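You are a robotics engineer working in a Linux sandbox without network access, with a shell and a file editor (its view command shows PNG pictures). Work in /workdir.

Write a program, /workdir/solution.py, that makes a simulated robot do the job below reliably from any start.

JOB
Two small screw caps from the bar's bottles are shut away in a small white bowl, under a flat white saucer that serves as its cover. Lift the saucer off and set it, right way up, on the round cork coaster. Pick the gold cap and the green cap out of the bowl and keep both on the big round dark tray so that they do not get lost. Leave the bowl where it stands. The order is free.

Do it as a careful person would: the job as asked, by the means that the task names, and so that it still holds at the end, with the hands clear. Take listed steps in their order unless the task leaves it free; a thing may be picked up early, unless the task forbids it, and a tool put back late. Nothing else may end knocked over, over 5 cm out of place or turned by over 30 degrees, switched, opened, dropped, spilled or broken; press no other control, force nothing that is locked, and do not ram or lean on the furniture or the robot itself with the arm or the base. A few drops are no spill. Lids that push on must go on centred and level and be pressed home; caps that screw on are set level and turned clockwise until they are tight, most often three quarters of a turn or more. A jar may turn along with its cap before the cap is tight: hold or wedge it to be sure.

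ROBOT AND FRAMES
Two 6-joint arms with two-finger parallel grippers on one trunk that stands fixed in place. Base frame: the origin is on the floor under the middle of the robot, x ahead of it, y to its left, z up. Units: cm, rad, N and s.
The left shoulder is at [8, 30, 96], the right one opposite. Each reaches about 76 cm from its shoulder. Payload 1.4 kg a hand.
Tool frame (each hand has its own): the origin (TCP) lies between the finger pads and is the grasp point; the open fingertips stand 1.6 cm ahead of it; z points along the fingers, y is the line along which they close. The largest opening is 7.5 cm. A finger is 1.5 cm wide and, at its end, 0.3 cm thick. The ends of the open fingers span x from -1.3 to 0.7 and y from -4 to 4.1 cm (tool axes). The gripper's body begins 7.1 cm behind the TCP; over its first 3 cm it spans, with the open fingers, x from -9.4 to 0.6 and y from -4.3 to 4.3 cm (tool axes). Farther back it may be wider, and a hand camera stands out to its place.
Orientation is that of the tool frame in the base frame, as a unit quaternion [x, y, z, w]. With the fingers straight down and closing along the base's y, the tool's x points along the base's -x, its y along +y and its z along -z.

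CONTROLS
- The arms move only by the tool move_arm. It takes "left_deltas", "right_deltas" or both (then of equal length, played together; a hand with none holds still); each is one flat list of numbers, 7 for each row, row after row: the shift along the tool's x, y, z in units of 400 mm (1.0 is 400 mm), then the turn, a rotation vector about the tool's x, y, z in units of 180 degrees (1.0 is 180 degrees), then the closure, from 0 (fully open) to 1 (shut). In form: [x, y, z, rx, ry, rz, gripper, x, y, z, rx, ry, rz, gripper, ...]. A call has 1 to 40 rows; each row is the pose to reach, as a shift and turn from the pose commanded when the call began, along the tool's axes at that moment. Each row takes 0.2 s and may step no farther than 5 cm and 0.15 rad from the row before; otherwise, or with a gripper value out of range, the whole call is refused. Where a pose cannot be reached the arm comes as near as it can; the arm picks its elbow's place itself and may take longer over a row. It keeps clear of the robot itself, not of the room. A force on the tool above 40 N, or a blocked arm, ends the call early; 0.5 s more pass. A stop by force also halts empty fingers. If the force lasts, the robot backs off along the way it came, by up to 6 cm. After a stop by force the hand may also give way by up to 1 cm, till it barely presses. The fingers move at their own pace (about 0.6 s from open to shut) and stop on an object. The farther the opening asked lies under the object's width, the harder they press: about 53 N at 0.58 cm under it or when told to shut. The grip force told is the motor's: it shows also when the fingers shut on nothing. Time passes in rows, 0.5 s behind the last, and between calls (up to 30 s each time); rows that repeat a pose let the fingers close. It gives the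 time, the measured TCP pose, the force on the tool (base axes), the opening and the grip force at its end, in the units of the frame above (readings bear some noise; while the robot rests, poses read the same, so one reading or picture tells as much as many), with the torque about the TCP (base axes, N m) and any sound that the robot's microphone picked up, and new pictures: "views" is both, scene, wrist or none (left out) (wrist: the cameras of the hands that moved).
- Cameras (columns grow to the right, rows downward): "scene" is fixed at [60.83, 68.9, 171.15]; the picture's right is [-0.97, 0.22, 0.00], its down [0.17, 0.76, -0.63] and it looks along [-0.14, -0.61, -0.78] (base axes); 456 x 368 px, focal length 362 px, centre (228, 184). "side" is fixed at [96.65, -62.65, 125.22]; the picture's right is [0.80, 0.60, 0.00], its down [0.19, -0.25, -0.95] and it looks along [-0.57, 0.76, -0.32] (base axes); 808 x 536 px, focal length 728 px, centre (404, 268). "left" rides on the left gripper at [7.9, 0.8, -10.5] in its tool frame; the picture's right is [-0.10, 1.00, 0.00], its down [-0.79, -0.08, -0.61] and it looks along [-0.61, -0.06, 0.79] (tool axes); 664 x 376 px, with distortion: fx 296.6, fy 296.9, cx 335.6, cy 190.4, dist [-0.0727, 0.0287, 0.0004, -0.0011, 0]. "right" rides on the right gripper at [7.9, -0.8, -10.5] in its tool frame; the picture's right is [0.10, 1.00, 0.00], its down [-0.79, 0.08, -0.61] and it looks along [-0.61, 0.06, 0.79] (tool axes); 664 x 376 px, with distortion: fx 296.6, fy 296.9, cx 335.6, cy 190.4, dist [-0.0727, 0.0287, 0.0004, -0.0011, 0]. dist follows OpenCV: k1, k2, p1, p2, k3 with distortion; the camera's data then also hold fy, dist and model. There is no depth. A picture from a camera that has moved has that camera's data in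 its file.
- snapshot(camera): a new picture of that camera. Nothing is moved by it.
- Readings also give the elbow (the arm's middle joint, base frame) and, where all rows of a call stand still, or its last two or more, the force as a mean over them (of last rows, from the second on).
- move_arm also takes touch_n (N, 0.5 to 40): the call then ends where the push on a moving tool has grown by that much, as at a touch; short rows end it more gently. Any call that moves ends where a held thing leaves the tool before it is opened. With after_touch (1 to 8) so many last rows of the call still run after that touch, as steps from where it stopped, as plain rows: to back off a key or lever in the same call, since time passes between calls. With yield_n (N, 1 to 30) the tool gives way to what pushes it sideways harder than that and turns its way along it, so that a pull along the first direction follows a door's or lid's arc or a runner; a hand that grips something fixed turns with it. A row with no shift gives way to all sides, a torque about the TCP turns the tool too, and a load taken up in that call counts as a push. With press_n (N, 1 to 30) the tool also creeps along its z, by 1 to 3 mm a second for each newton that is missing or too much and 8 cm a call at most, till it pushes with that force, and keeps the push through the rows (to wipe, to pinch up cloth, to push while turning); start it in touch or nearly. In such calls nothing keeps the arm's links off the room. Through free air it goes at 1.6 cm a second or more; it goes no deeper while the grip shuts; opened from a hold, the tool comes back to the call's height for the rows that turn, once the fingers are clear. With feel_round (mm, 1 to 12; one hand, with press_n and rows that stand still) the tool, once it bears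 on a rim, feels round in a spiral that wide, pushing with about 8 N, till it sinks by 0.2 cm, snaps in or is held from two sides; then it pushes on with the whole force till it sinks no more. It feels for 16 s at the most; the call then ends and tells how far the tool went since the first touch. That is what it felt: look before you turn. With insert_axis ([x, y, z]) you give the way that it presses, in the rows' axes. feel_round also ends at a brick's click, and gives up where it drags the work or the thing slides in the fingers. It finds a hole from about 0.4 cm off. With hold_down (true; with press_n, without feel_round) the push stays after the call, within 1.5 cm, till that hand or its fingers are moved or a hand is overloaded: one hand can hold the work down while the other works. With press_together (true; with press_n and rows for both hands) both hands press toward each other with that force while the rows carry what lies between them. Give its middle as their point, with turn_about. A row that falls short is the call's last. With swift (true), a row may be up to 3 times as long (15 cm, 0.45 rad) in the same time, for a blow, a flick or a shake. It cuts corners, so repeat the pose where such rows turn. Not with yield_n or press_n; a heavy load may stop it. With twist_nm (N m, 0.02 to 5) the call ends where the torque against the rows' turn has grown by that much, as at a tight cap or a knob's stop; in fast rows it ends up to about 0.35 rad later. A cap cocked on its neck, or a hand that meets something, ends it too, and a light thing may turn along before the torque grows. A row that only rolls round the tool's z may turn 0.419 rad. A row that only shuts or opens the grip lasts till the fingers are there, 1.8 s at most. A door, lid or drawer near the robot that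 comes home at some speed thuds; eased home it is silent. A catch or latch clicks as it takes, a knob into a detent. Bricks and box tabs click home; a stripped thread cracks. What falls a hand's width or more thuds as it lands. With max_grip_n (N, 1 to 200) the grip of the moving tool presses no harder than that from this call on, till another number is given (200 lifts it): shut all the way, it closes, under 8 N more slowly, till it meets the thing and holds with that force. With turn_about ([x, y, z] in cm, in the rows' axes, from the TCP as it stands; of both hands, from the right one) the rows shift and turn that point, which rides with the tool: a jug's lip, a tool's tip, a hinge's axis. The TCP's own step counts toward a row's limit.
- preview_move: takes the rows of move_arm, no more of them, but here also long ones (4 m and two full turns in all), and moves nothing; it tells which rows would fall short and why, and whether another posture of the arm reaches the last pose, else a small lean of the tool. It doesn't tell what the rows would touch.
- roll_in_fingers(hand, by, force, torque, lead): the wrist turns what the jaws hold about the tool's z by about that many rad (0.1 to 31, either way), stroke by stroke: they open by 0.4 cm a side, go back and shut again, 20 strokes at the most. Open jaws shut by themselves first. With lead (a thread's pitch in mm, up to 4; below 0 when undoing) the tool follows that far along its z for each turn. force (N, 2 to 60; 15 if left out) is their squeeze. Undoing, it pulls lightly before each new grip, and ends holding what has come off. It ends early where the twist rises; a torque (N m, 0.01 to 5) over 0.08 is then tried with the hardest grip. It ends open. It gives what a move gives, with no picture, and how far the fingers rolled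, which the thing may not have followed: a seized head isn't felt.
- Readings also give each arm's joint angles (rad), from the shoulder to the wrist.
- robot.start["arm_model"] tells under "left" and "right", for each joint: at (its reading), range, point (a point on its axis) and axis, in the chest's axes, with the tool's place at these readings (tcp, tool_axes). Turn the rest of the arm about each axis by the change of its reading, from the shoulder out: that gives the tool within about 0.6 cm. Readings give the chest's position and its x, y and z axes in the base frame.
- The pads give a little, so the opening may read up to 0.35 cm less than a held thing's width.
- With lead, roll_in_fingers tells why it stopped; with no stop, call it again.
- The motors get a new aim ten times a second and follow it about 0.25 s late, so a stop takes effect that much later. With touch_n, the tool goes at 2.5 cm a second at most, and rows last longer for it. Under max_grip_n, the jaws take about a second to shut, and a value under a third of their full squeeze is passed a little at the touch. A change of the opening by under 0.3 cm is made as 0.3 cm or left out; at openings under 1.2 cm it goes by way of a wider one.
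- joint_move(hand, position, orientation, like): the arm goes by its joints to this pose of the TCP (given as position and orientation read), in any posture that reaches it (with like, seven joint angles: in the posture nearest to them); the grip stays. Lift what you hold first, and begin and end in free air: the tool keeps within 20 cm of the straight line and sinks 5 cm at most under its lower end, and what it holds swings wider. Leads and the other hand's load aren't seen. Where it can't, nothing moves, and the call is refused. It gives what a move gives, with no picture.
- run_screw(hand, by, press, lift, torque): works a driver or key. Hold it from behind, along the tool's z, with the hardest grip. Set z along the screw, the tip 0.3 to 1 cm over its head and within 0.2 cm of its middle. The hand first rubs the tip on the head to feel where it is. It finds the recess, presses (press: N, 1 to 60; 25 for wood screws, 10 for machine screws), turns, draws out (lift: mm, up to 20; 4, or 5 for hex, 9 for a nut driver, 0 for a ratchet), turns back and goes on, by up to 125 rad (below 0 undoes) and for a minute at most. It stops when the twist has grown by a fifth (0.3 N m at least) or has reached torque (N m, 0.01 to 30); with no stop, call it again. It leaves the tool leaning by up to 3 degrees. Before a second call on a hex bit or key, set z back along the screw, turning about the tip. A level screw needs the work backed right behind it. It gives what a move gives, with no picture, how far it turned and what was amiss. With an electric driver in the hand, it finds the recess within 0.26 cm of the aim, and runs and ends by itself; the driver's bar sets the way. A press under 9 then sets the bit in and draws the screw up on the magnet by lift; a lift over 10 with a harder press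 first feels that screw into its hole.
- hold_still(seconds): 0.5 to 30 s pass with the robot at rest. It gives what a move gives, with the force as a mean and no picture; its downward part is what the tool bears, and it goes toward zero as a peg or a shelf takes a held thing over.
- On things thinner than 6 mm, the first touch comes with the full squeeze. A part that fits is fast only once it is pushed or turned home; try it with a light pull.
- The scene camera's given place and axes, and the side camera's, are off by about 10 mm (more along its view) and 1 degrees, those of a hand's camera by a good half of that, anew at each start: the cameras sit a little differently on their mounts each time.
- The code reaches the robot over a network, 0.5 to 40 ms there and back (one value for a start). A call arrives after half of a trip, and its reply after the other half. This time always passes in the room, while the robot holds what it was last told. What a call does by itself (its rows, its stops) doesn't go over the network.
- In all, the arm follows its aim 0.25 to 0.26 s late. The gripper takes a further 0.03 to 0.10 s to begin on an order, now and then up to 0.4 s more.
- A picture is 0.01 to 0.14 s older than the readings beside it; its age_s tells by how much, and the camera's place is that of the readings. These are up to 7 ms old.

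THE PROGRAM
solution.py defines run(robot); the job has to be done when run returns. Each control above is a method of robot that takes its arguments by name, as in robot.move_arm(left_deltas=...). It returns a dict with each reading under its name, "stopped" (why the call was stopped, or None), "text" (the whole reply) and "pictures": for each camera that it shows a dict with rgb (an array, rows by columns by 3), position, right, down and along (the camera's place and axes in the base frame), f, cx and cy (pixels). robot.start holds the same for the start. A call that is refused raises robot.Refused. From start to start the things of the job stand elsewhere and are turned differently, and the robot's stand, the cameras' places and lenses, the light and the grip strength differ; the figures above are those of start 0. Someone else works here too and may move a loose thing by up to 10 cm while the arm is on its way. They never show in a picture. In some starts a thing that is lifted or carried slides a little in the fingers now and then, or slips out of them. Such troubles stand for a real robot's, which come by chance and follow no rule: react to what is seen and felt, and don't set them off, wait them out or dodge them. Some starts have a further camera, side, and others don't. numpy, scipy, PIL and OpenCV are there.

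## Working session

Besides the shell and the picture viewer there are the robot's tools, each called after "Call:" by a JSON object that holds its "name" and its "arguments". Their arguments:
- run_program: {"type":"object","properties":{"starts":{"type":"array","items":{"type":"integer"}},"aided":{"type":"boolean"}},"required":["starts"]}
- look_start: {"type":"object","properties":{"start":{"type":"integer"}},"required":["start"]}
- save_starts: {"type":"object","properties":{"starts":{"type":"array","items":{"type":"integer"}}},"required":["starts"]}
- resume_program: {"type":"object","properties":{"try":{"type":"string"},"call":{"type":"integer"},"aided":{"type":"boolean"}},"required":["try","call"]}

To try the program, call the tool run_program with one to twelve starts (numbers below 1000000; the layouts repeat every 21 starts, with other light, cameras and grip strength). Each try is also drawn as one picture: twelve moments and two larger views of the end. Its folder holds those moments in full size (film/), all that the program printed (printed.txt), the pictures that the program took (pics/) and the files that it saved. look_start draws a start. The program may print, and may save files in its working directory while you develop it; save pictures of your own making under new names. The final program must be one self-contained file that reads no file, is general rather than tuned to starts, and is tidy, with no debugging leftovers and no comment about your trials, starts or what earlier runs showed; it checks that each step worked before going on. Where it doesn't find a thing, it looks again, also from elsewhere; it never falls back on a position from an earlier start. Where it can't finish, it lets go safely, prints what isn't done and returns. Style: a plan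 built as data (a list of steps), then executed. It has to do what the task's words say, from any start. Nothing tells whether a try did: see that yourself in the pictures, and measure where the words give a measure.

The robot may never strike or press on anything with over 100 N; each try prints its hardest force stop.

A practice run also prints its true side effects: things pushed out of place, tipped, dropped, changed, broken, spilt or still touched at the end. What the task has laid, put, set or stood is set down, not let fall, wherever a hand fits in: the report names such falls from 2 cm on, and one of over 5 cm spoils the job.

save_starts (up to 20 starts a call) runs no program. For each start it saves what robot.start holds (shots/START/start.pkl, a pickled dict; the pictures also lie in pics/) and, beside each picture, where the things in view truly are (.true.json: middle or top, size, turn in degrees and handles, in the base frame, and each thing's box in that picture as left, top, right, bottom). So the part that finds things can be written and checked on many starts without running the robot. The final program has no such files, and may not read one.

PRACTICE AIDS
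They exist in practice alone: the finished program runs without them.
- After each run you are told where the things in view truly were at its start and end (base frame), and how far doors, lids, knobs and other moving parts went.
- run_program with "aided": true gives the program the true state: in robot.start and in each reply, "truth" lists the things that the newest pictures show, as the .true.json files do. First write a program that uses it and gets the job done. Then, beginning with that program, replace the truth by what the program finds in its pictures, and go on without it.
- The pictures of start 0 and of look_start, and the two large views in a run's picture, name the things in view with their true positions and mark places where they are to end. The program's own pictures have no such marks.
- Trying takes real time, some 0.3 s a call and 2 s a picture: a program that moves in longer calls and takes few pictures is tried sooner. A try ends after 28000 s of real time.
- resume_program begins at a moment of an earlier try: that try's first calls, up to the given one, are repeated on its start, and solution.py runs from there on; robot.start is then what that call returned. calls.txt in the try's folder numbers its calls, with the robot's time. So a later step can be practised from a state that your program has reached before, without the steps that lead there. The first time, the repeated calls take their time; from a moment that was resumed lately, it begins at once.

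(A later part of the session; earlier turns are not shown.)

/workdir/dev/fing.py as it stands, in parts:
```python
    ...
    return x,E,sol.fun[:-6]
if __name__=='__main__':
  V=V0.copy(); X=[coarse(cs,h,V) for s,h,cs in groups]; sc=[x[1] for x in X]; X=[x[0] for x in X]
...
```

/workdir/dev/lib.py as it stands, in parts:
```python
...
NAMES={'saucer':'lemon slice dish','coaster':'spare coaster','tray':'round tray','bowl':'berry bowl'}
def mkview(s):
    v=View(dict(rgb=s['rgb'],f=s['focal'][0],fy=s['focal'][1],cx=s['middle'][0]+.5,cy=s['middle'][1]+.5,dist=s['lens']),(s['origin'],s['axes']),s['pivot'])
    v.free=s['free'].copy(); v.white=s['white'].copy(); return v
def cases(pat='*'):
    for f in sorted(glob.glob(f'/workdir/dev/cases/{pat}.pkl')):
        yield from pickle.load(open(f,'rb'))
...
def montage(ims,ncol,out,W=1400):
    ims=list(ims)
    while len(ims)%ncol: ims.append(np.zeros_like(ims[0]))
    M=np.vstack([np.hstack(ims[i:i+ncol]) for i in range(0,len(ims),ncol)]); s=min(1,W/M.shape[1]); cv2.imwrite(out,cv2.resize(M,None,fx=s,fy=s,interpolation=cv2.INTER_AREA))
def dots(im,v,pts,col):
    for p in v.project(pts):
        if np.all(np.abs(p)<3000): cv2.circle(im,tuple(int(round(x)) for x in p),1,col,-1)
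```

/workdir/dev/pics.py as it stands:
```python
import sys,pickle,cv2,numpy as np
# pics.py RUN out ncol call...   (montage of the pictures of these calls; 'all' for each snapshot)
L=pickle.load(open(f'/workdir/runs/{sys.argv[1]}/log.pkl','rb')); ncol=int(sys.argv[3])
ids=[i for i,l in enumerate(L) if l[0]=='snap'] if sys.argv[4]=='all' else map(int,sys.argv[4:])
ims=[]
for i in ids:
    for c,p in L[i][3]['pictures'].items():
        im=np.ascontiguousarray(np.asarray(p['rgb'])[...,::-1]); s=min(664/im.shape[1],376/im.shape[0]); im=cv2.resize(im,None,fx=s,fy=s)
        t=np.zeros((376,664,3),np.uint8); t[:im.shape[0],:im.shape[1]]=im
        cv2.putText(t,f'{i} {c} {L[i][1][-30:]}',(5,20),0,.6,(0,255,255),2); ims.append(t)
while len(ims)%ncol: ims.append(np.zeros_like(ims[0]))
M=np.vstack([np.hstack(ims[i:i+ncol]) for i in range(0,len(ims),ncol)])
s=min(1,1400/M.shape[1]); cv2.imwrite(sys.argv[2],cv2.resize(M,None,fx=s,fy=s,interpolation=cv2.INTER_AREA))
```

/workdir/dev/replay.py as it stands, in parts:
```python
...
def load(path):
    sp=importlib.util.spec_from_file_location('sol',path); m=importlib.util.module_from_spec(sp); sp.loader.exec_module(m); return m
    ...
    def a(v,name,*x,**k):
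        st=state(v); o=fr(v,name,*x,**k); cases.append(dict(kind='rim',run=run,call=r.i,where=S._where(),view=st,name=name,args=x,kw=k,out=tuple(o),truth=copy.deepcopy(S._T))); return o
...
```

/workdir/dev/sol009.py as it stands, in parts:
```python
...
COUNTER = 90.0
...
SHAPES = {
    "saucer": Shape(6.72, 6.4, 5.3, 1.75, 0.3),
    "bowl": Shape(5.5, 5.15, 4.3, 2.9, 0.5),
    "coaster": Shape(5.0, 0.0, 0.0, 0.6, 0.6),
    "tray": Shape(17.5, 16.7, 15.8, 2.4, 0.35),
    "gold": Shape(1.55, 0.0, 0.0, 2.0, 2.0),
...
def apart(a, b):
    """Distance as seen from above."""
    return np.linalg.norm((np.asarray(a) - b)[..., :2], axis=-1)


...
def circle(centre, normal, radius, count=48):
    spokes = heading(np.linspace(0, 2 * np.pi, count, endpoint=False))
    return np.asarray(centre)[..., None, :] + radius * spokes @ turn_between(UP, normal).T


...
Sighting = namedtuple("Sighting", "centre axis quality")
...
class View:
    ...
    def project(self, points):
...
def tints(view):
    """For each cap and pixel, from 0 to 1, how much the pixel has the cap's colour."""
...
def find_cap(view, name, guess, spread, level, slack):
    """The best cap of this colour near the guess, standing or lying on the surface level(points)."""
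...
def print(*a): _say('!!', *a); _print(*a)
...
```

```bash
cd /workdir; cp solution.py dev/sol011.py; for s in 42 43; do echo == $s; awk '/emulated slip/{f=1} f' runs/011_start$s/trace.txt | grep -v " cal " | cut -c1-190 | sed -E 's/sag \[[^]]*\]//; s/travel\/cross//' | head -62; done
```

```text
== 42
!! While trying to put one cap on the tray: emulated slip
#73 t134 seek_caps/inspect/ l to [57.6  6.2 99.9] tilt 36 m 1.7 err [ 0.13 -0.09  0.21] 0.5  open 7.5 F 9
     sight bowl ±4.5 q 0.53 d [-0.06  0.21  0.02] lean [ 0.7 -0. ] true-err [-0.13 -0.09  0.07] tilt 0
     gold ±3.3 q 0.55 at [63.1  5.6 91.5] axis [0. 0. 1.] true-err [ 1.3 -1.3 -0.5]
     green ±3.3 q 0.69 at [65.08  3.73 91.5 ] axis [0. 0. 1.] true-err [ 0.18 -0.07  0.  ]
#75 t136 pick_cap/ l to [ 59.6   5.6 100.9] tilt 46 m 3.3 err [-0.01  0.08 -0.34] 0.4  open 7.5 F 9
     sight bowl ±3 q 0.56 d [-0.18 -0.35  0.24] lean [-0.2  0.4] true-err [-0.22 -0.44  0.29] tilt 0
     green ±4.0 q 0.68 at [64.88  3.43 91.5 ] axis [0. 0. 1.] true-err [-0.02 -0.37  0.  ]
#77 t138 pick_cap l to [62.8  4.2 96.9] tilt 46 m 2.1 err [ 0.15 -0.03  0.34] 0.8  open 4.8 F 4
     sight bowl ±1.5 q 0.57 d [ 0.09  0.   -0.06] lean [0.  0.1] true-err [-0.15 -0.39 -0.01] tilt 0
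     green ±1.5 q 0.69 at [64.89  3.46 91.5 ] axis [0. 0. 1.] true-err [-0.01 -0.34  0.  ]
#79 t141 pick_cap l to [63.9  3.8 94.1] tilt 46 m 2.2 err [-0.22  0.12 -0.51] 0.9  open 4.8 F 15
#80 t143 pick_cap l to [64.5  3.6 92.5] tilt 46 m 2.2 err [ 0.21 -0.09  0.08] 0.7  open 4.8 F 4
#82 t148 carry_cap l to [63.2  4.  96.5] tilt 47 m 2.1 err [-0.04 -0.08 -0.41] 0.6  open 3.0 F 3
#83 t150 carry_cap l to [63.2  4.  96.5] tilt 47 m 2.1 err [-0.01  0.05 -0.36] 0.4  open 3.0 F 8
#84 t151 carry_cap l to [63.2  4.  96.5] tilt 47 m 2.1 err [ 0.22 -0.14  1.29] 1.5  open 3.0 F 7
#85 t157 carry_cap l to [52.2 31.4 96.3] tilt 46 m 11.6 err [-0.06  0.06 -0.13] 0.4  open 2.99 F 3
     sight tray ±12 q 0.58 d [ 0.19  2.19 -0.06] lean [ 0.7 -0.2] true-err [-0.55  0.49 -0.06] tilt 0
#87 t158 carry_cap l to [52.4 33.6 96.3] tilt 46 m 11.6 err [ 0.08 -0.01 -0.03] 0.1  open 2.99 F 5
     sight tray ±12 q 0.58 d [ 0.19  0.05 -0.14] lean [ 0.8 -0.2] true-err [-0.36  0.54 -0.14] tilt 0
#89 t161 carry_cap l to [54.  33.7 93.6] tilt 46 m 11.6 err [-0.25  0.07 -0.32] 0.6  open 3.0 F 4
#90 t163 carry_cap l to [54.  33.7 92.2] tilt 46 m 11.4 err [-0.08 -0.05  0.07] 0.2  open 3.0 F 3
#92 t167 carry_cap/release l to [52.4 33.5 96.2] tilt 46 m 11.7 err [0.08 0.02 0.11] 0.2  open 4.8 F 3
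#93 t169 check_caps/ l to [ 46.2  33.  104.1] tilt 20 m 2.9 err [0.07 0.07 0.02] 0.3  open 7.5 F 7
     sight tray ±12 q 0.58 d [ 0.14  0.49 -0.52] lean [ 1.8 -0.8] true-err [-0.23  1.03 -0.52] tilt 0
     green ±15 q 0.60 at [53.63 34.39 90.78] axis [0. 0. 1.] true-err [-0.37  0.79 -0.62]
#95 t175 seek_caps/inspect/ l to [57.3  6.2 99.7] tilt 38 m 2.6 err [ 0.11 -0.04  0.23] 0.6  open 7.5 F 14
     sight bowl ±4.5 q 0.53 d [-0.1   0.08 -0.32] lean [ 0.3 -0.4] true-err [-0.24 -0.3  -0.27] tilt 0
     gold ±3.3 q 0.55 at [62.03  6.5  91.5 ] axis [0. 0. 1.] true-err [ 0.23 -0.4  -0.5 ]
#97 t178 pick_cap/ l to [56.7  6.3 99.8] tilt 40 m 2.5 err [ 0.03 -0.03  0.26] 0.5  open 7.5 F 5
     sight bowl ±3 q 0.64 d [ 0.12 -0.07  0.11] lean [-0.8  0. ] true-err [-0.09 -0.43  0.16] tilt 0
     gold ±4.0 q 0.64 at [61.54  6.46 92.05] axis [0. 1. 0.] true-err [-0.26 -0.44  0.05]
#99 t180 pick_cap l to [59.8  6.4 95.8] tilt 38 m 1.6 err [ 0.04 -0.09  0.19] 0.5  open 4.8 F 11
     sight bowl ±1.5 q 0.57 d [ 0.27  0.18 -0.06] lean [-0.1 -0.1] true-err [ 0.08 -0.24 -0.01] tilt 0
     gold ±1.5 q 0.65 at [61.88  6.61 92.05] axis [0. 1. 0.] true-err [ 0.08 -0.29  0.05]
#101 t182 pick_cap l to [60.8  6.6 94.1] tilt 38 m 1.7 err [-0.14  0.1  -0.45] 0.8  open 4.8 F 1
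#102 t184 pick_cap l to [61.4  6.6 92.5] tilt 38 m 1.8 err [-0.01  0.03 -0.28] 0.5  open 4.8 F 6
  !!MOVED berry bowl [63.1, 3.9, 91.4] [62.4, 3.0, 91.7] t 190.5
  !!MOVED berry bowl [62.4, 3.0, 91.7] [60.4, 3.7, 93.0] t 192.8
#104 t193 carry_cap l to [60.3  6.5 96.5] tilt 39 m 1.5 err [-0.47  0.16 -1.06] 2.3  open 2.43 F 11
#105 t194 carry_cap l to [60.3  6.5 96.5] tilt 39 m 1.5 err [-0.4   0.15 -1.23] 1.9  open 2.43 F 7
  !!MOVED berry bowl [60.5, 3.7, 92.8] [60.9, 3.5, 94.2] t 195.4
#106 t195 carry_cap l to [60.3  6.5 96.5] tilt 39 m 1.5 err [-0.15  0.    0.1 ] 0.2  open 2.42 F 14
  !!MOVED berry bowl [60.9, 3.5, 94.2] [57.8, 33.2, 93.5] t 201.1
#107 t201 carry_cap l to [57. 37. 96.] tilt 38 m 9.2 err [-0.14  0.01 -0.31] 0.6  open 2.42 F 3
     sight tray ±12 q 0.53 d [-0.03 -0.6   0.19] lean [0.7 0.3] true-err [-0.26  0.44  0.19] tilt 0
  !!MOVED berry bowl [57.8, 33.2, 93.5] [59.8, 33.2, 93.0] t 203.5
#109 t204 carry_cap l to [58.5 37.2 93.3] tilt 38 m 9.1 err [ 0.42 -0.1   1.5 ] 2.1  open 2.43 F 4
  !!MOVED berry bowl [59.8, 33.2, 93.0] [60.3, 33.3, 92.4] t 207.0
#110 t207 carry_cap l to [58.5 37.2 91.9] tilt 38 m 9.7 err [0.81 0.07 1.66] 3.3  open 2.57 F 5
  !!MOVED berry bowl [60.3, 33.3, 92.4] [60.2, 33.5, 91.8] t 208.6
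#112 t211 carry_cap/release l to [57.3 37.  96.4] tilt 39 m 9.2 err [ 0.03  0.19 -0.08] 0.4  open 4.77 F 5
#113 t213 check_caps/ l to [ 51.7  36.2 103.9] tilt 22 m 2.3 err [-0.01  0.    0.08] 0.3  open 7.47 F 8
     sight tray ±12 q 0.62 d [-0.55  0.16 -0.25] lean [-0.3 -0.1] true-err [-0.81  0.6  -0.25] tilt 0
     gold ±15 q 0.58 at [60.47 37.27 91.42] axis [0. 1. 0.] true-err [ 0.17  0.47 -0.98]
     green ±15 q 0.58 at [53.89 37.27 91.02] axis [0. 0. 1.] true-err [-0.11  0.27 -0.38]
#115 t218 park/cross l to [ 30.8  46.9 106. ] tilt 20 m 3.0 err [-0.26 -0.24  0.  ] 0.1  open 7.47 F 2
== 43
!! While trying to put one cap on the tray: emulated slip
#59 t119 seek_caps/travel/park/cross l to [ 30.8  46.9 106. ] tilt 20 m 3.3 err [0.05 0.22 0.01] 0.4  open 7.49 F 6
#60 t125 seek_caps/ r to [ 37.3  -8.  103.6] tilt 18 m 2.1 err [-0.05 -0.03  0.07] 0.3  open 7.5 F 3
     sight bowl ±3 q 0.43 d [-0.19  1.35 -0.02] lean [-0.4 -0.2] true-err [-0.49  0.09  0.03] tilt 0
     gold ±16 q 0.61 at [46.18 -2.51 90.76] axis [0. 0. 1.] true-err [ 0.08  0.19 -0.24]
     green ±16 q 0.72 at [55.23 -0.4  91.05] axis [0. 0. 1.] true-err [ 0.23  0.6  -0.45]
#62 t131 pick_cap/travel/park/cross r to [ 30.8 -46.9 106. ] tilt 20 m 2.2 err [-0.11  0.04 -0.01] 0.1  open 7.5 F 3
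#63 t139 pick_cap/ l to [41.  -4.  99.1] tilt 34 m 3.5 err [-0.09 -0.13  0.14] 0.5  open 7.49 F 7
     sight bowl ±3 q 0.48 d [-0.3  -1.38 -0.26] lean [-0.2  0. ] true-err [-0.79 -1.29 -0.21] tilt 0
     gold ±4.0 q 0.72 at [45.94 -4.15 90.85] axis [0. 0. 1.] true-err [-0.16 -1.45 -0.15]
#65 t144 pick_cap l to [45.4 -2.5 95.3] tilt 24 m 4.1 err [ 0.08 -0.05  0.06] 0.4  open 4.78 F 2
     sight bowl ±1.5 q 0.54 d [0.41 0.51 0.14] lean [ 1. -0.] true-err [-0.41 -0.77  0.19] tilt 0
     gold ±1.5 q 0.37 at [46.22 -4.49 90.52] axis [0. 0. 1.] true-err [ 0.12 -1.79 -0.48]
#67 t146 pick_cap l to [45.9 -3.5 93.3] tilt 24 m 3.8 err [ 0.08 -0.18  0.25] 0.7  open 4.78 F 1
#68 t149 pick_cap l to [46.1 -4.1 91.7] tilt 24 m 4.0 err [-0.2   0.11  0.45] 0.3  open 4.78 F 4
#69 t150 pick_cap l to [46.1 -4.1 91.7] tilt 24 m 4.0 err [0.17 0.   0.52] 0.7  open 4.78 F 4
#70 t151 pick_cap l to [46.1 -4.1 91.7] tilt 24 m 4.0 err [ 0.11 -0.17  0.47] 1.0  open 4.78 F 5
  !!MOVED berry bowl [53.0, -1.0, 91.4] [53.1, -1.4, 91.5] t 157.4
  !!MOVED berry bowl [53.1, -1.4, 91.5] [51.4, 0.4, 93.9] t 159.9
#72 t160 carry_cap l to [45.7 -2.5 96.9] tilt 25 m 3.2 err [-0.48  0.17 -0.93] 2.0  open 3.47 F 6
  !!MOVED berry bowl [51.4, 0.4, 93.9] [51.7, 0.2, 94.7] t 161.2
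#73 t161 carry_cap l to [45.7 -2.5 96.9] tilt 25 m 3.2 err [-0.21  0.05 -0.14] 0.9  open 3.47 F 4
  !!MOVED berry bowl [51.7, 0.2, 94.7] [45.4, 37.7, 94.7] t 167.4
#74 t167 carry_cap l to [45.7 31.8 96.9] tilt 24 m 7.6 err [-0.36 -0.06 -0.35] 1.2  open 3.47 F 5
     sight tray ±12 q 0.56 d [-1.08  1.83 -0.16] lean [ 2.  -0.5] true-err [ 0.95  0.55 -0.16] tilt 0
  !!MOVED berry bowl [45.4, 37.7, 94.7] [44.4, 39.3, 94.9] t 169.4
#76 t169 carry_cap l to [44.6 33.6 96.9] tilt 24 m 7.7 err [-0.09 -0.13 -0.13] 0.6  open 3.47 F 5
     sight tray ±12 q 0.53 d [-0.35  0.03 -0.19] lean [ 0.9 -0.4] true-err [ 0.61  0.59 -0.19] tilt 0
  !!MOVED berry bowl [44.4, 39.3, 94.9] [46.0, 39.8, 92.8] t 171.8
#78 t172 carry_cap l to [46.1 33.7 94.2] tilt 24 m 8.7 err [-0.13  0.1   0.11] 0.4  open 3.46 F 2
  !!MOVED berry bowl [46.0, 39.8, 92.8] [46.3, 40.1, 92.3] t 174.1
#79 t174 carry_cap l to [46.1 33.7 92.8] tilt 24 m 9.2 err [-0.04  0.15  0.3 ] 0.6  open 3.55 F 4
  !!MOVED berry bowl [46.3, 40.1, 92.3] [46.3, 40.0, 91.8] t 175.7
#81 t178 carry_cap/release l to [44.4 33.7 96.8] tilt 24 m 7.7 err [ 0.05  0.02 -0.02] 0.5  open 4.75 F 3
#82 t180 check_caps/ l to [ 38.7  33.2 104. ] tilt 20 m 4.0 err [-0.15 -0.07  0.14] 0.3  open 7.45 F 3
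     sight tray ±12 q 0.58 d [-0.63  0.2   0.03] lean [ 2.  -0.7] true-err [-0.02  0.79  0.03] tilt 0
     gold ±15 q 0.61 at [45.74 33.59 90.96] axis [0. 0. 1.] true-err [ 0.14  0.79 -0.44]
#84 t186 seek_caps/inspect/ l to [ 48.8   0.9 100.5] tilt 28 m 2.7 err [-0.04  0.07 -0.1 ] 0.4  open 7.45 F 9
     sight bowl ±4.5 q 0.09 d [-3.87 -2.94  0.51] lean [0.2 0.5] true-err [  2.47 -44.71   0.16] tilt 0
     sight bowl ±14 q 0.09 d [-3.87 -2.94  0.51] lean [0.2 0.5] true-err [  2.47 -44.71   0.16] tilt 0
#86 t189 seek_caps/inspect/ l to [ 47.1   2.  102.7] tilt 26 m 2.2 err [0.05 0.07 0.51] 0.6  open 7.45 F 3
     sight bowl ±4.5 q 0.09 d [-2.64 -3.91  0.19] lean [2.3 1. ] true-err [  3.7  -45.68  -0.16] tilt 0
     sight bowl ±14 q 0.09 d [-2.64 -3.91  0.19] lean [2.3 1. ] true-err [  3.7  -45.68  -0.16] tilt 0
#88 t192 seek_caps/inspect/ l to [ 43.4  -0.4 104.3] tilt 28 m 2.1 err [ 0.01 -0.09 -0.25] 0.4  open 7.45 F 11
     sight bowl ±4.5 q 0.08 d [ 1.2  -4.44  0.52] lean [-1.2  0.4] true-err [  7.54 -46.21   0.17] tilt 0
     sight bowl ±14 q 0.14 d [-0.22 11.96  0.65] lean [-0.5 -1.4] true-err [  6.12 -29.81   0.3 ] tilt 0
#90 t196 seek_caps/inspect/ l to [ 48.    6.3 104.3] tilt 28 m 2.2 err [-0.09 -0.02 -0.11] 0.4  open 7.45 F 7
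     sight bowl ±4.5 q 0.09 d [2.71 3.15 0.26] lean [-0.  1.] true-err [  9.05 -38.63  -0.09] tilt 0
     sight bowl ±14 q 0.08 d [2.74 3.17 0.23] lean [0.1 1.1] true-err [  9.08 -38.6   -0.12] tilt 0
     glance bowl ±48 q 0.62 d [-8.05 40.59  2.37] lean [0.7 0.8] true-err [0.65 0.59 2.02] tilt 0
     glance bowl ±48 q 0.58 d [-8.15 38.89  0.53] lean [ 0.1 -0.1] true-err [ 0.55 -1.11  0.18] tilt 0
#94 t203 seek_caps/inspect/ l to [ 42.8  38.8 101.2] tilt 18 m 4.5 err [-0.04  0.06 -0.12] 0.3  open 7.45 F 1
     sight bowl ±4.5 q 0.71 d [0.07 1.38 0.01] lean [ 1.2 -0.9] true-err [-0.29  0.94 -0.34] tilt 0
     green ±3.3 q 0.70 at [46.97 42.77 91.5 ] axis [0. 0. 1.] true-err [ 0.07  0.87 -0.4 ]
#96 t207 park/cross l to [ 30.8  46.9 106. ] tilt 20 m 2.9 err [-0.07  0.02 -0.  ] 0.3  open 7.45 F 3
```

```bash
cd /workdir; for s in 46; do echo == $s; awk '/emulated slip/{f=1} f' runs/011_start$s/trace.txt | grep -v " cal " | cut -c1-190 | sed -E 's/sag \[[^]]*\]//; s/travel\/cross//' | sed -n 22,62p; done;  for s in 53; do echo == $s; awk '/emulated slip/{f=1} f' runs/011_start$s/trace.txt | grep -v " cal " | cut -c1-190 | sed -E 's/sag \[[^]]*\]//; s/travel\/cross//' | sed -n '1,8p;24,44p'; done; grep -h -E "carry_cap [lr] " runs/009*/trace.txt runs/010*/trace.txt runs/008*/trace.txt | grep -o "open [0-9.]*" | sort | uniq -c
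```

```text
== 46
     sight tray ±12 q 0.51 d [-0.48  2.58  0.27] lean [-0.  -0.3] true-err [-0.33  0.67  0.27] tilt 0
#88 t153 carry_cap r to [44.4 14.8 96.3] tilt 44 m 3.7 err [ 0.06 -0.02  0.13] 0.3  open 2.96 F 11
     sight tray ±12 q 0.57 d [-0.11  0.05  0.26] lean [-0.2 -0.3] true-err [-0.44  0.72  0.26] tilt 0
#90 t155 carry_cap r to [45.5 15.9 93.6] tilt 44 m 3.4 err [0.   0.03 0.12] 0.5  open 2.96 F 6
#91 t158 carry_cap r to [45.5 15.9 92.2] tilt 44 m 3.9 err [0.2  0.29 0.33] 1.1  open 2.96 F 3
#93 t162 carry_cap/release r to [44.6 15.  96.5] tilt 45 m 3.9 err [ 0.03 -0.02 -0.46] 0.5  open 4.76 F 2
#94 t164 check_caps/ r to [44.1 14.3 98.4] tilt 45 m 3.6 err [ 0.04 -0.05 -0.51] 0.4  open 4.76 F 3
#95 t166 check_caps/ r to [ 39.1   8.6 102.8] tilt 32 m 2.2 err [ 0.05 -0.06  0.3 ] 0.4  open 7.48 F 7
     sight tray ±12 q 0.54 d [0.5  0.16 0.01] lean [-0.6 -0.4] true-err [0.06 0.87 0.01] tilt 0
     green ±15 q 0.72 at [46.38 17.34 90.87] axis [0. 0. 1.] true-err [ 0.48  1.34 -0.53]
#97 t170 seek_caps/inspect/ r to [ 53.   -8.1 100.9] tilt 32 m 2.5 err [-0.02  0.06 -0.06] 0.1  open 7.48 F 11
     sight bowl ±4.5 q 0.61 d [ 0.04 -0.21 -0.13] lean [-0.4 -0.2] true-err [-0.07 -0.04 -0.08] tilt 0
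     gold ±3.3 q 0.44 at [56.81 -3.33 92.05] axis [0.4 0.9 0. ] true-err [-0.09 -0.23  0.05]
#99 t177 inspect/travel/park/cross r to [ 30.8 -46.9 106. ] tilt 20 m 2.6 err [ 0.01  0.04 -0.34] 0.4  open 7.48 F 3
#100 t185 inspect/ l to [53.  -2.7 99.4] tilt 40 m 1.9 err [-0.04  0.05 -0.  ] 0.2  open 7.51 F 12
     sight bowl ±4.5 q 0.47 d [ 0.02 -1.08  2.06] lean [-3.1  4.1] true-err [-0.09 -1.15  2.11] tilt 0
#102 t188 pick_cap/ l to [51.6 -2.  99.8] tilt 40 m 4.0 err [-0.07 -0.07 -0.48] 0.8  open 7.51 F 12
     sight bowl ±3 q 0.50 d [-0.    0.11  0.19] lean [-0.2  0.1] true-err [-0.35 -0.71  0.24] tilt 0
     gold ±4.0 q 0.60 at [56.45 -3.88 92.05] axis [0.4 0.9 0. ] true-err [-0.45 -0.78  0.05]
#104 t190 pick_cap l to [54.8 -3.2 95.8] tilt 40 m 3.2 err [0.13 0.01 0.21] 0.2  open 4.79 F 9
     sight bowl ±1.5 q 0.45 d [ 0.12  0.16 -0.07] lean [0.2 0. ] true-err [-0.26 -0.54 -0.02] tilt 0
     gold ±1.5 q 0.58 at [56.68 -3.8  92.05] axis [0.4 0.9 0. ] true-err [-0.22 -0.7   0.05]
#106 t192 pick_cap l to [55.7 -3.4 94.1] tilt 40 m 3.2 err [-0.17  0.07  0.23] 0.3  open 4.79 F 3
  !!MOVED berry bowl [58.0, -6.0, 91.4] [58.2, -6.7, 91.4] t 194.9
#107 t195 pick_cap l to [56.3 -3.6 92.5] tilt 40 m 3.2 err [0.24 0.02 0.41] 0.8  open 4.79 F 4
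#108 t196 pick_cap l to [56.3 -3.6 92.5] tilt 40 m 3.2 err [-0.03  0.16 -0.4 ] 0.3  open 4.79 F 3
#109 t198 pick_cap l to [56.3 -3.6 92.5] tilt 40 m 3.2 err [-0.19 -0.05 -0.27] 0.4  open 4.79 F 14
  !!MOVED berry bowl [58.2, -6.7, 91.4] [55.6, -8.2, 91.8] t 201.5
!! While trying to put the other cap on the tray: the fingers did not get the gold cap
  !!MOVED berry bowl [55.6, -8.2, 91.8] [52.0, -6.1, 93.7] t 204.2
#111 t204 recover l to [53.6 -2.7 98. ] tilt 42 m 4.1 err [-0.35  0.2  -1.55] 2.5  open 0.51 F 8
  !!MOVED berry bowl [52.0, -6.1, 93.7] [50.8, -5.4, 94.0] t 205.5
#112 t206 seek_caps/inspect/travel/park/cross l to [52.5 -2.2 98.4] tilt 39 m 3.8 err [-0.32  0.26 -1.62] 2.4  open 0.51 F 4
#113 t213 seek_caps/inspect/travel/park/cross l to [ 30.8  46.9 106. ] tilt 20 m 2.8 err [0.15 0.07 0.04] 0.7  open 7.48 F 5
  !!MOVED berry bowl [50.8, -5.4, 94.0] [51.0, -5.0, 91.4] t 219.5
#114 t220 seek_caps/inspect/ r to [ 53.1  -8.6 101. ] tilt 30 m 1.9 err [ 0.14 -0.12  0.07] 0.2  open 7.48 F 15
     sight bowl ±4.5 q 0.09 d [-0.35  4.67  0.52] lean [-0.8 -0.6] true-err [6.4  3.13 0.57] tilt 0
     sight bowl ±14 q 0.59 d [-6.88  1.65  0.06] lean [ 0.2 -0.1] true-err [-0.13  0.12  0.11] tilt 0
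#116 t222 seek_caps/inspect/ r to [ 45.7  -7.8 103.8] tilt 22 m 2.0 err [-0.06 -0.03 -0.05] 0.5  open 7.48 F 3
     sight bowl ±4.5 q 0.63 d [-0.23  0.11  0.13] lean [0.3 0.2] true-err [-0.32  0.21  0.18] tilt 0
     gold ±3.3 q 0.55 at [49.47 -6.87 91.5 ] axis [0. 0. 1.] true-err [-0.13  0.13  0.  ]
== 53
!! While trying to put one cap on the tray: emulated slip
#67 t113 seek_caps/inspect/ r to [57.5 -8.6 99.8] tilt 40 m 2.8 err [-0.04  0.04 -0.09] 0.4  open 7.46 F 7
     sight bowl ±4.5 q 0.49 d [-0.07 -0.1  -0.07] lean [-0.  -0.1] true-err [ 0.15 -0.34 -0.02] tilt 0
     gold ±3.3 q 0.64 at [61.22 -6.26 91.5 ] axis [0. 0. 1.] true-err [ 0.32 -0.26  0.  ]
     green ±3.3 q 0.00 at [63.14 -6.36 90.5 ] axis [0. 0. 1.] true-err [ 2.24 -0.36 -1.  ]
#69 t116 pick_cap/ r to [ 55.7  -6.1 100.2] tilt 42 m 2.6 err [-0.02  0.07 -0.13] 0.2  open 7.46 F 7
     sight bowl ±3 q 0.53 d [-0.06  0.23  0.13] lean [-0.3  0.4] true-err [ 0.08 -0.13  0.18] tilt 0
     gold ±4.0 q 0.54 at [62.38 -6.08 91.5 ] axis [0. 0. 1.] true-err [ 1.48 -0.08  0.  ]
     gold ±15 q 0.75 at [51.58 17.97 91.17] axis [0. 0. 1.] true-err [ 0.78  0.17 -0.23]
#87 t152 seek_caps/inspect/ r to [ 57.7  -8.5 100. ] tilt 38 m 1.7 err [-0.13 -0.01  0.14] 0.2  open 7.5 F 4
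     sight bowl ±4.5 q 0.50 d [-0.13 -0.25  0.03] lean [0.2 0.1] true-err [ 0.06 -0.45  0.08] tilt 0
     green ±3.3 q 0.00 at [63.08 -6.43 90.5 ] axis [0. 0. 1.] true-err [ 8.98 -1.23 -0.5 ]
#89 t154 seek_caps/ r to [ 51.8  -2.2 102.9] tilt 38 m 2.1 err [-0.05 -0.14 -0.17] 0.8  open 7.5 F 3
     sight bowl ±3 q 0.58 d [-0.23  0.22  0.12] lean [-0.1 -0. ] true-err [-0.15 -0.21  0.17] tilt 0
     green ±16 q 0.66 at [53.98 -5.41 91.09] axis [0. 0. 1.] true-err [-0.12 -0.21  0.09]
#91 t162 pick_cap/travel/park/cross r to [ 30.8 -46.9 106. ] tilt 20 m 2.4 err [ 0.01  0.02 -0.12] 0.3  open 7.5 F 5
#92 t169 pick_cap/ l to [49.7 -2.2 99.4] tilt 38 m 3.6 err [-0.1  -0.03  0.07] 0.1  open 7.5 F 12
     sight bowl ±3 q 0.39 d [0.16 0.52 0.64] lean [-0.5  3.1] true-err [-0.01  0.3   0.69] tilt 0
     green ±4.0 q 0.16 at [55.83 -4.11 91.55] axis [-0.9  0.4  0. ] true-err [1.73 1.09 0.55]
!! While trying to put the other cap on the tray: the green cap is not where it was
#94 t178 seek_caps/travel/park/cross l to [ 30.8  46.9 106. ] tilt 20 m 2.8 err [ 0.04 -0.07 -0.03] 0.3  open 7.5 F 3
#95 t184 seek_caps/ r to [ 46.5  -9.3 103.5] tilt 24 m 2.4 err [ 0.01 -0.07  0.14] 0.3  open 7.5 F 2
     sight bowl ±3 q 0.44 d [-0.31 -0.98 -0.  ] lean [-0.1  0.3] true-err [-0.37 -0.35  0.05] tilt 0
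     green ±16 q 0.66 at [54.51 -5.22 90.61] axis [0. 0. 1.] true-err [ 0.41 -0.02 -0.39]
#97 t190 pick_cap/travel/park/cross r to [ 30.8 -46.9 106. ] tilt 20 m 2.4 err [ 0.02  0.02 -0.11] 0.4  open 7.5 F 4
#98 t198 pick_cap/ l to [50.2 -2.1 99. ] tilt 36 m 3.5 err [0.02 0.05 0.14] 0.2  open 7.5 F 7
     sight bowl ±3 q 0.40 d [ 0.52  0.93 -0.11] lean [0.1 0.1] true-err [ 0.15  0.58 -0.06] tilt 0
     green ±4.0 q 0.16 at [56.81 -4.85 91.55] axis [-0.9  0.4  0. ] true-err [2.71 0.35 0.55]
!! While trying to put the other cap on the tray: the green cap is not where it was
      4 open 2.89
      2 open 2.95
     14 open 2.96
      2 open 2.97
     24 open 2.98
     99 open 2.99
     83 open 3.0
     43 open 3.01
     13 open 3.02
     18 open 3.03
      5 open 3.04
```

```bash
cd /workdir; python3 dev/pics.py 011_start53 pics/a.png 2 90 93; python3 dev/pics.py 011_start46 pics/b.png 2 103 105;  python3 dev/pics.py 011_start42 pics/c.png 2 98 100; python3 dev/pics.py 011_start43 pics/d.png 2 64 66; python3 -c "
import cv2,numpy as np
cv2.imwrite('pics/m.png',np.vstack([cv2.imread(f'pics/{k}.png') for k in 'abcd']))"
```

```text
(no output)
```

View /workdir/pics/m.png

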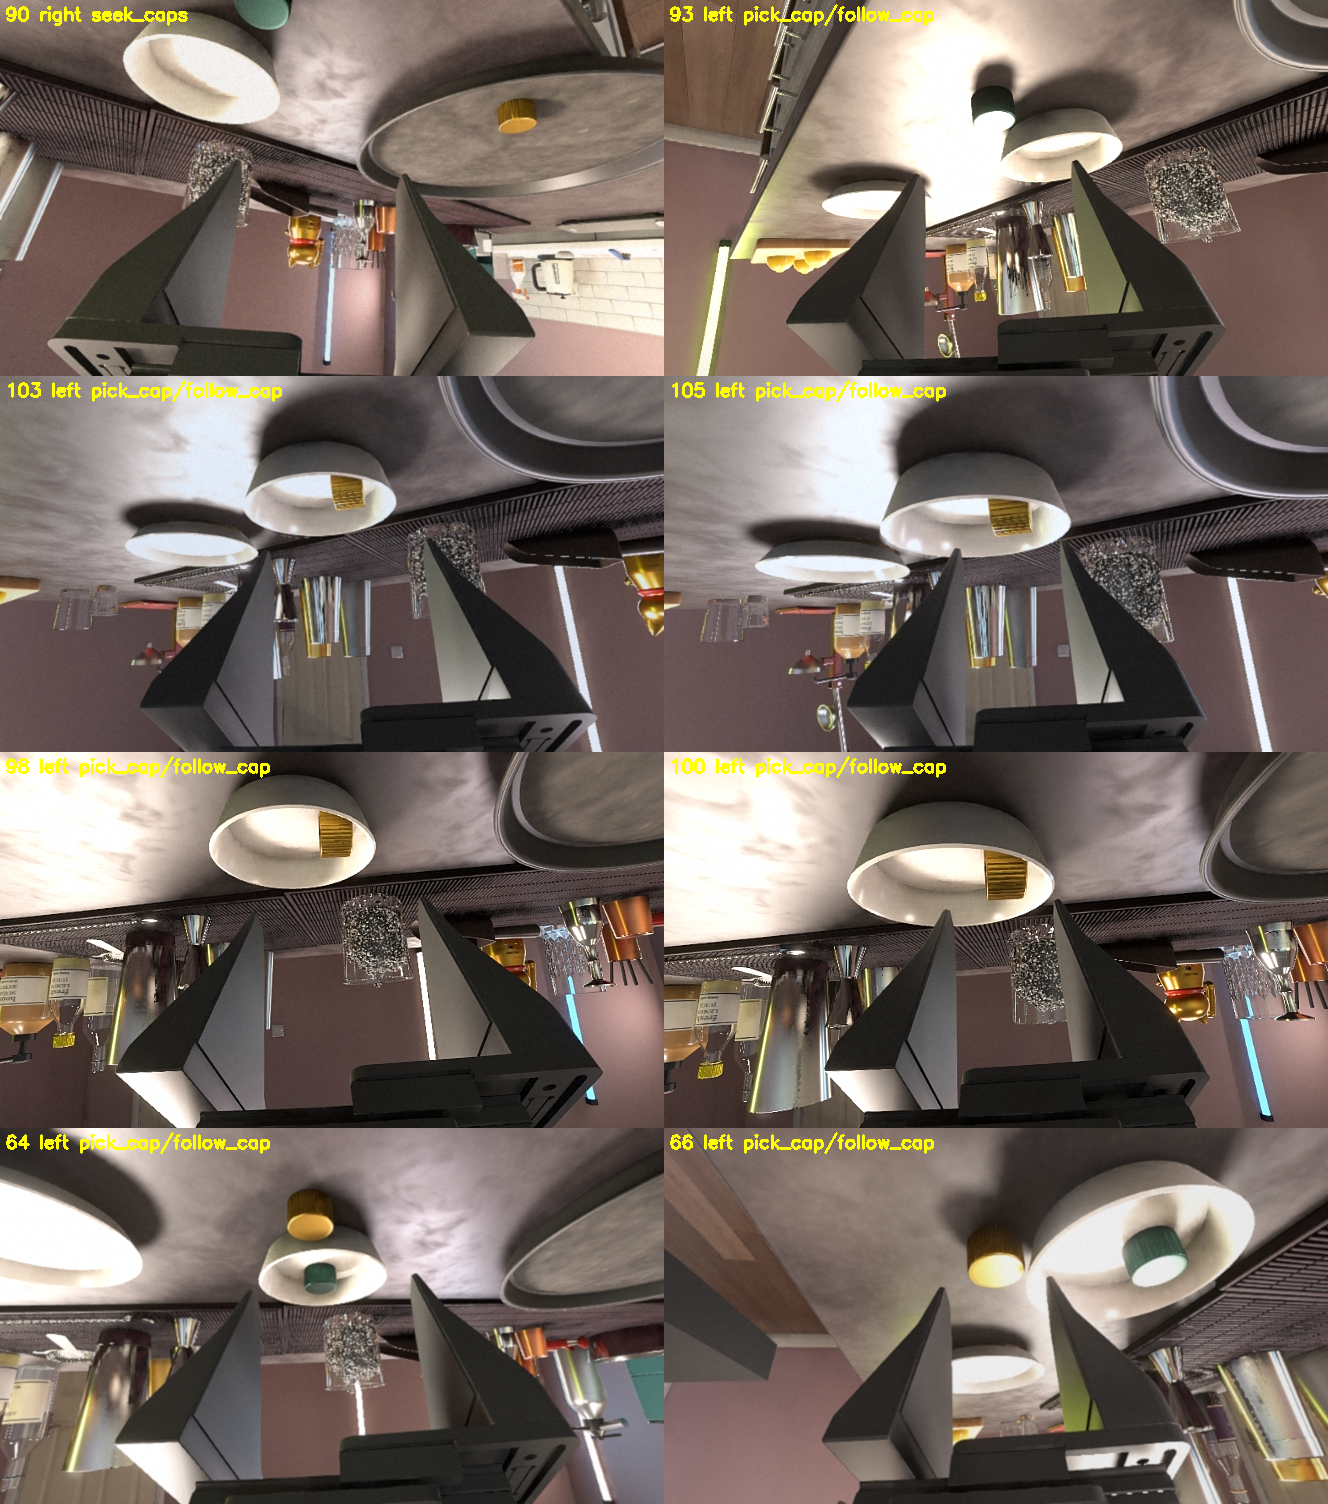

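```bash
cd /workdir; python3 - <<'E'
import pickle,numpy as np,cv2
L=pickle.load(open('runs/011_start53/log.pkl','rb'))
im=np.asarray(L[93][3]['pictures']['left']['rgb'])
for y in range(62,132,6): print(y,[tuple(int(v) for v in im[y,x]) for x in (312,322,332,344)])
E
grep -n "lying\|tilt" dev/t3.py | head; sed -n 1,40p dev/t3.py
```

```text
62 [(255, 252, 242), (191, 170, 154), (151, 133, 119), (171, 154, 139)]
68 [(235, 215, 196), (80, 66, 58), (74, 61, 55), (85, 73, 63)]
74 [(173, 154, 139), (72, 60, 53), (71, 59, 52), (74, 61, 55)]
80 [(133, 118, 105), (65, 53, 48), (65, 55, 49), (68, 57, 51)]
86 [(82, 68, 59), (38, 32, 25), (25, 22, 16), (61, 52, 47)]
92 [(40, 33, 25), (33, 31, 23), (27, 27, 19), (25, 26, 20)]
98 [(48, 45, 35), (38, 38, 28), (32, 34, 26), (29, 32, 23)]
104 [(51, 48, 39), (45, 48, 36), (42, 47, 36), (34, 37, 28)]
110 [(61, 62, 49), (64, 73, 58), (85, 92, 80), (42, 56, 43)]
116 [(95, 107, 87), (255, 255, 255), (255, 255, 255), (255, 255, 255)]
122 [(255, 255, 253), (255, 255, 255), (255, 255, 255), (252, 254, 253)]
128 [(254, 253, 253), (255, 254, 254), (252, 253, 254), (158, 162, 146)]
exec(open('/workdir/dev/lib.py').read())
C=[c for c in cases() if c['name']=='tray']
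V=eval(sys.argv[1])
for rings in V:
    EDGES['tray']=rings; E={0:[],1:[]}; Q={0:[],1:[]}
    for c in C:
        fixed=int('glance' in c['where']); T=true_rim(c); a=list(c['args'])
        if fixed: a[0]=T; a[1]=8
        r=find_rim(mkview(c['view']),'tray',*a,**c['kw']); e=r.centre-T
        if fixed: s=r.centre-c['view']['origin']; e=r.centre+s*(T[2]-r.centre[2])/s[2]-T
        E[fixed].append(np.linalg.norm(e[:2])); Q[fixed].append(r.quality)
    print(rings,*[f'| err med {np.median(E[k]):.2f} 90% {np.percentile(E[k],90):.2f} max {max(E[k]):.2f} q min {min(Q[k]):.2f} med {np.median(Q[k]):.2f}' for k in E],flush=True)
```

```bash
cd /workdir; cat > dev/replayf.py <<'E'
# replayf.py SOLFILE RUN...: as replay.py, for fault builds
exec(open('/workdir/dev/replay.py').read())
E
for r in 42 43 46 48 50 53; do echo 011_start$r; done | OMP_NUM_THREADS=1 xargs -P2 -n1 python3 dev/replay.py dev/sol011.py 2>&1 | grep "^011"
cat > dev/t5.py <<'E'
exec(open('/workdir/dev/lib.py').read())
def lev(c):
    T={k:Sighting(*t) for k,t in c['things'].items()}
    def level(points):
        l=np.full(np.shape(points)[:-1],COUNTER)
        for n in ("coaster","tray","bowl","saucer"):
            if n in T: s,ce=SHAPES[n],T[n].centre; l=np.where(apart(points,ce)<s.radius,ce[2]-s.height+s.floor,l)
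        return l
    return level
def rerun(c):
    g,sp,sl=c['args']; return find_cap(mkview(c['view']),c['name'],g,sp,lev(c),sl)
def err(c,r):
    b=c['truth'][NAMES['bowl']]['centre']; off=np.r_[(c['things']['bowl'][0]-b)[:2],0]
    return min([r.centre-t['centre']-off for t in c['truth']['caps']],key=np.linalg.norm)
def draw(c,r):
    v=mkview(c['view']); im=c['view']['rgb'][...,::-1].copy(); t=tints(v)[c['name']]
    m=np.dstack([v.free*60,t*255,t*255]).astype(np.uint8)
    for s in(-1,1): dots(im,v,circle(r.centre+s*r.axis,r.axis,1.55,20),(0,0,255))
    x,y=np.clip(v.project(r.centre),[90,70],[574,306]).astype(int)
    o=np.hstack([cv2.resize(a[y-70:y+70,x-90:x+90],None,fx=1.9,fy=1.9) for a in(im,m)])
    cv2.putText(o,f"{c['run'][4:]} {c['call']} q{r.quality:.2f} {err(c,r).round(1)}",(5,20),0,.6,(255,0,255),2); return o
if __name__=='__main__':
    ims=[]
    for c in cases(sys.argv[1]):
        if c['kind']=='cap' and 'check_caps' not in c['where']:
            r=Sighting(*c['out']); e=err(c,r)
            if r.quality>0.1 and (np.linalg.norm(e[:2])>.6 or r.quality<.4): print(c['run'],c['call'],c['name'],c['where'],round(r.quality,2),e); ims.append(draw(c,r))
    montage(ims[:12],2,'/workdir/pics/m.png')
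E
python3 dev/t5.py '0[01][19]*'
```

```text
011_start42 67 25
011_start43 60 26
011_start48 68 22
011_start46 73 28
011_start50 66 26
011_start53 85 31
009_start7 67 green seek_caps/spot_cap 0.34 [0.12 0.06 0.  ]
011_start42 74 gold seek_caps/spot_cap 0.55 [ 1.34 -1.21 -0.5 ]
011_start43 61 green seek_caps/spot_cap 0.72 [ 0.72  0.51 -0.45]
011_start43 64 gold pick_cap/follow_cap/spot_cap 0.72 [ 0.66 -0.16 -0.15]
011_start43 66 gold pick_cap/follow_cap/spot_cap 0.37 [ 0.48 -1.01 -0.48]
011_start46 72 gold seek_caps/spot_cap 0.39 [-0.09 -0.16  0.05]
011_start50 55 green seek_caps/spot_cap 0.51 [0.76 0.33 0.  ]
011_start50 73 gold seek_caps/spot_cap 0.49 [ 0.64  0.53 -0.5 ]
011_start50 95 gold seek_caps/spot_cap 0.47 [ 0.86  0.65 -0.5 ]
011_start50 100 gold pick_cap/follow_cap/spot_cap 0.52 [ 1.43 -0.54 -0.5 ]
011_start50 102 gold pick_cap/follow_cap/spot_cap 0.48 [ 1.66 -1.5  -0.5 ]
011_start53 50 green seek_caps/spot_cap 0.37 [0.24 0.08 0.  ]
011_start53 70 gold pick_cap/follow_cap/spot_cap 0.54 [1.44 0.   0.  ]
011_start53 93 green pick_cap/follow_cap/spot_cap 0.16 [1.8  0.46 0.55]
011_start53 96 green seek_caps/spot_cap 0.66 [ 0.78  0.33 -0.39]
011_start53 99 green pick_cap/follow_cap/spot_cap 0.16 [ 2.55 -0.24  0.55]
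011_start53 102 green seek_caps/spot_cap 0.71 [ 0.77  0.27 -0.36]
011_start53 105 green pick_cap/follow_cap/spot_cap 0.16 [ 2.49 -0.3   0.49]
011_start53 108 green seek_caps/spot_cap 0.69 [ 0.72  0.35 -0.48]
011_start53 111 green pick_cap/follow_cap/spot_cap 0.17 [ 2.26 -0.18  0.61]
011_start53 115 green seek_caps/spot_cap 0.66 [ 0.82  0.37 -0.42]
011_start53 118 green pick_cap/follow_cap/spot_cap 0.11 [ 2.14 -0.18  0.67]
011_start53 121 green seek_caps/spot_cap 0.71 [ 0.68  0.34 -0.39]
011_start53 124 green pick_cap/follow_cap/spot_cap 0.14 [ 2.29 -0.29  0.58]
011_start53 127 green seek_caps/spot_cap 0.66 [ 0.75  0.37 -0.39]
011_start53 130 green pick_cap/follow_cap/spot_cap 0.15 [ 2.29 -0.12  0.67]
011_start53 133 green seek_caps/spot_cap 0.71 [ 0.69  0.34 -0.3 ]
011_start53 136 green pick_cap/follow_cap/spot_cap 0.17 [ 2.77 -0.44  0.34]
```

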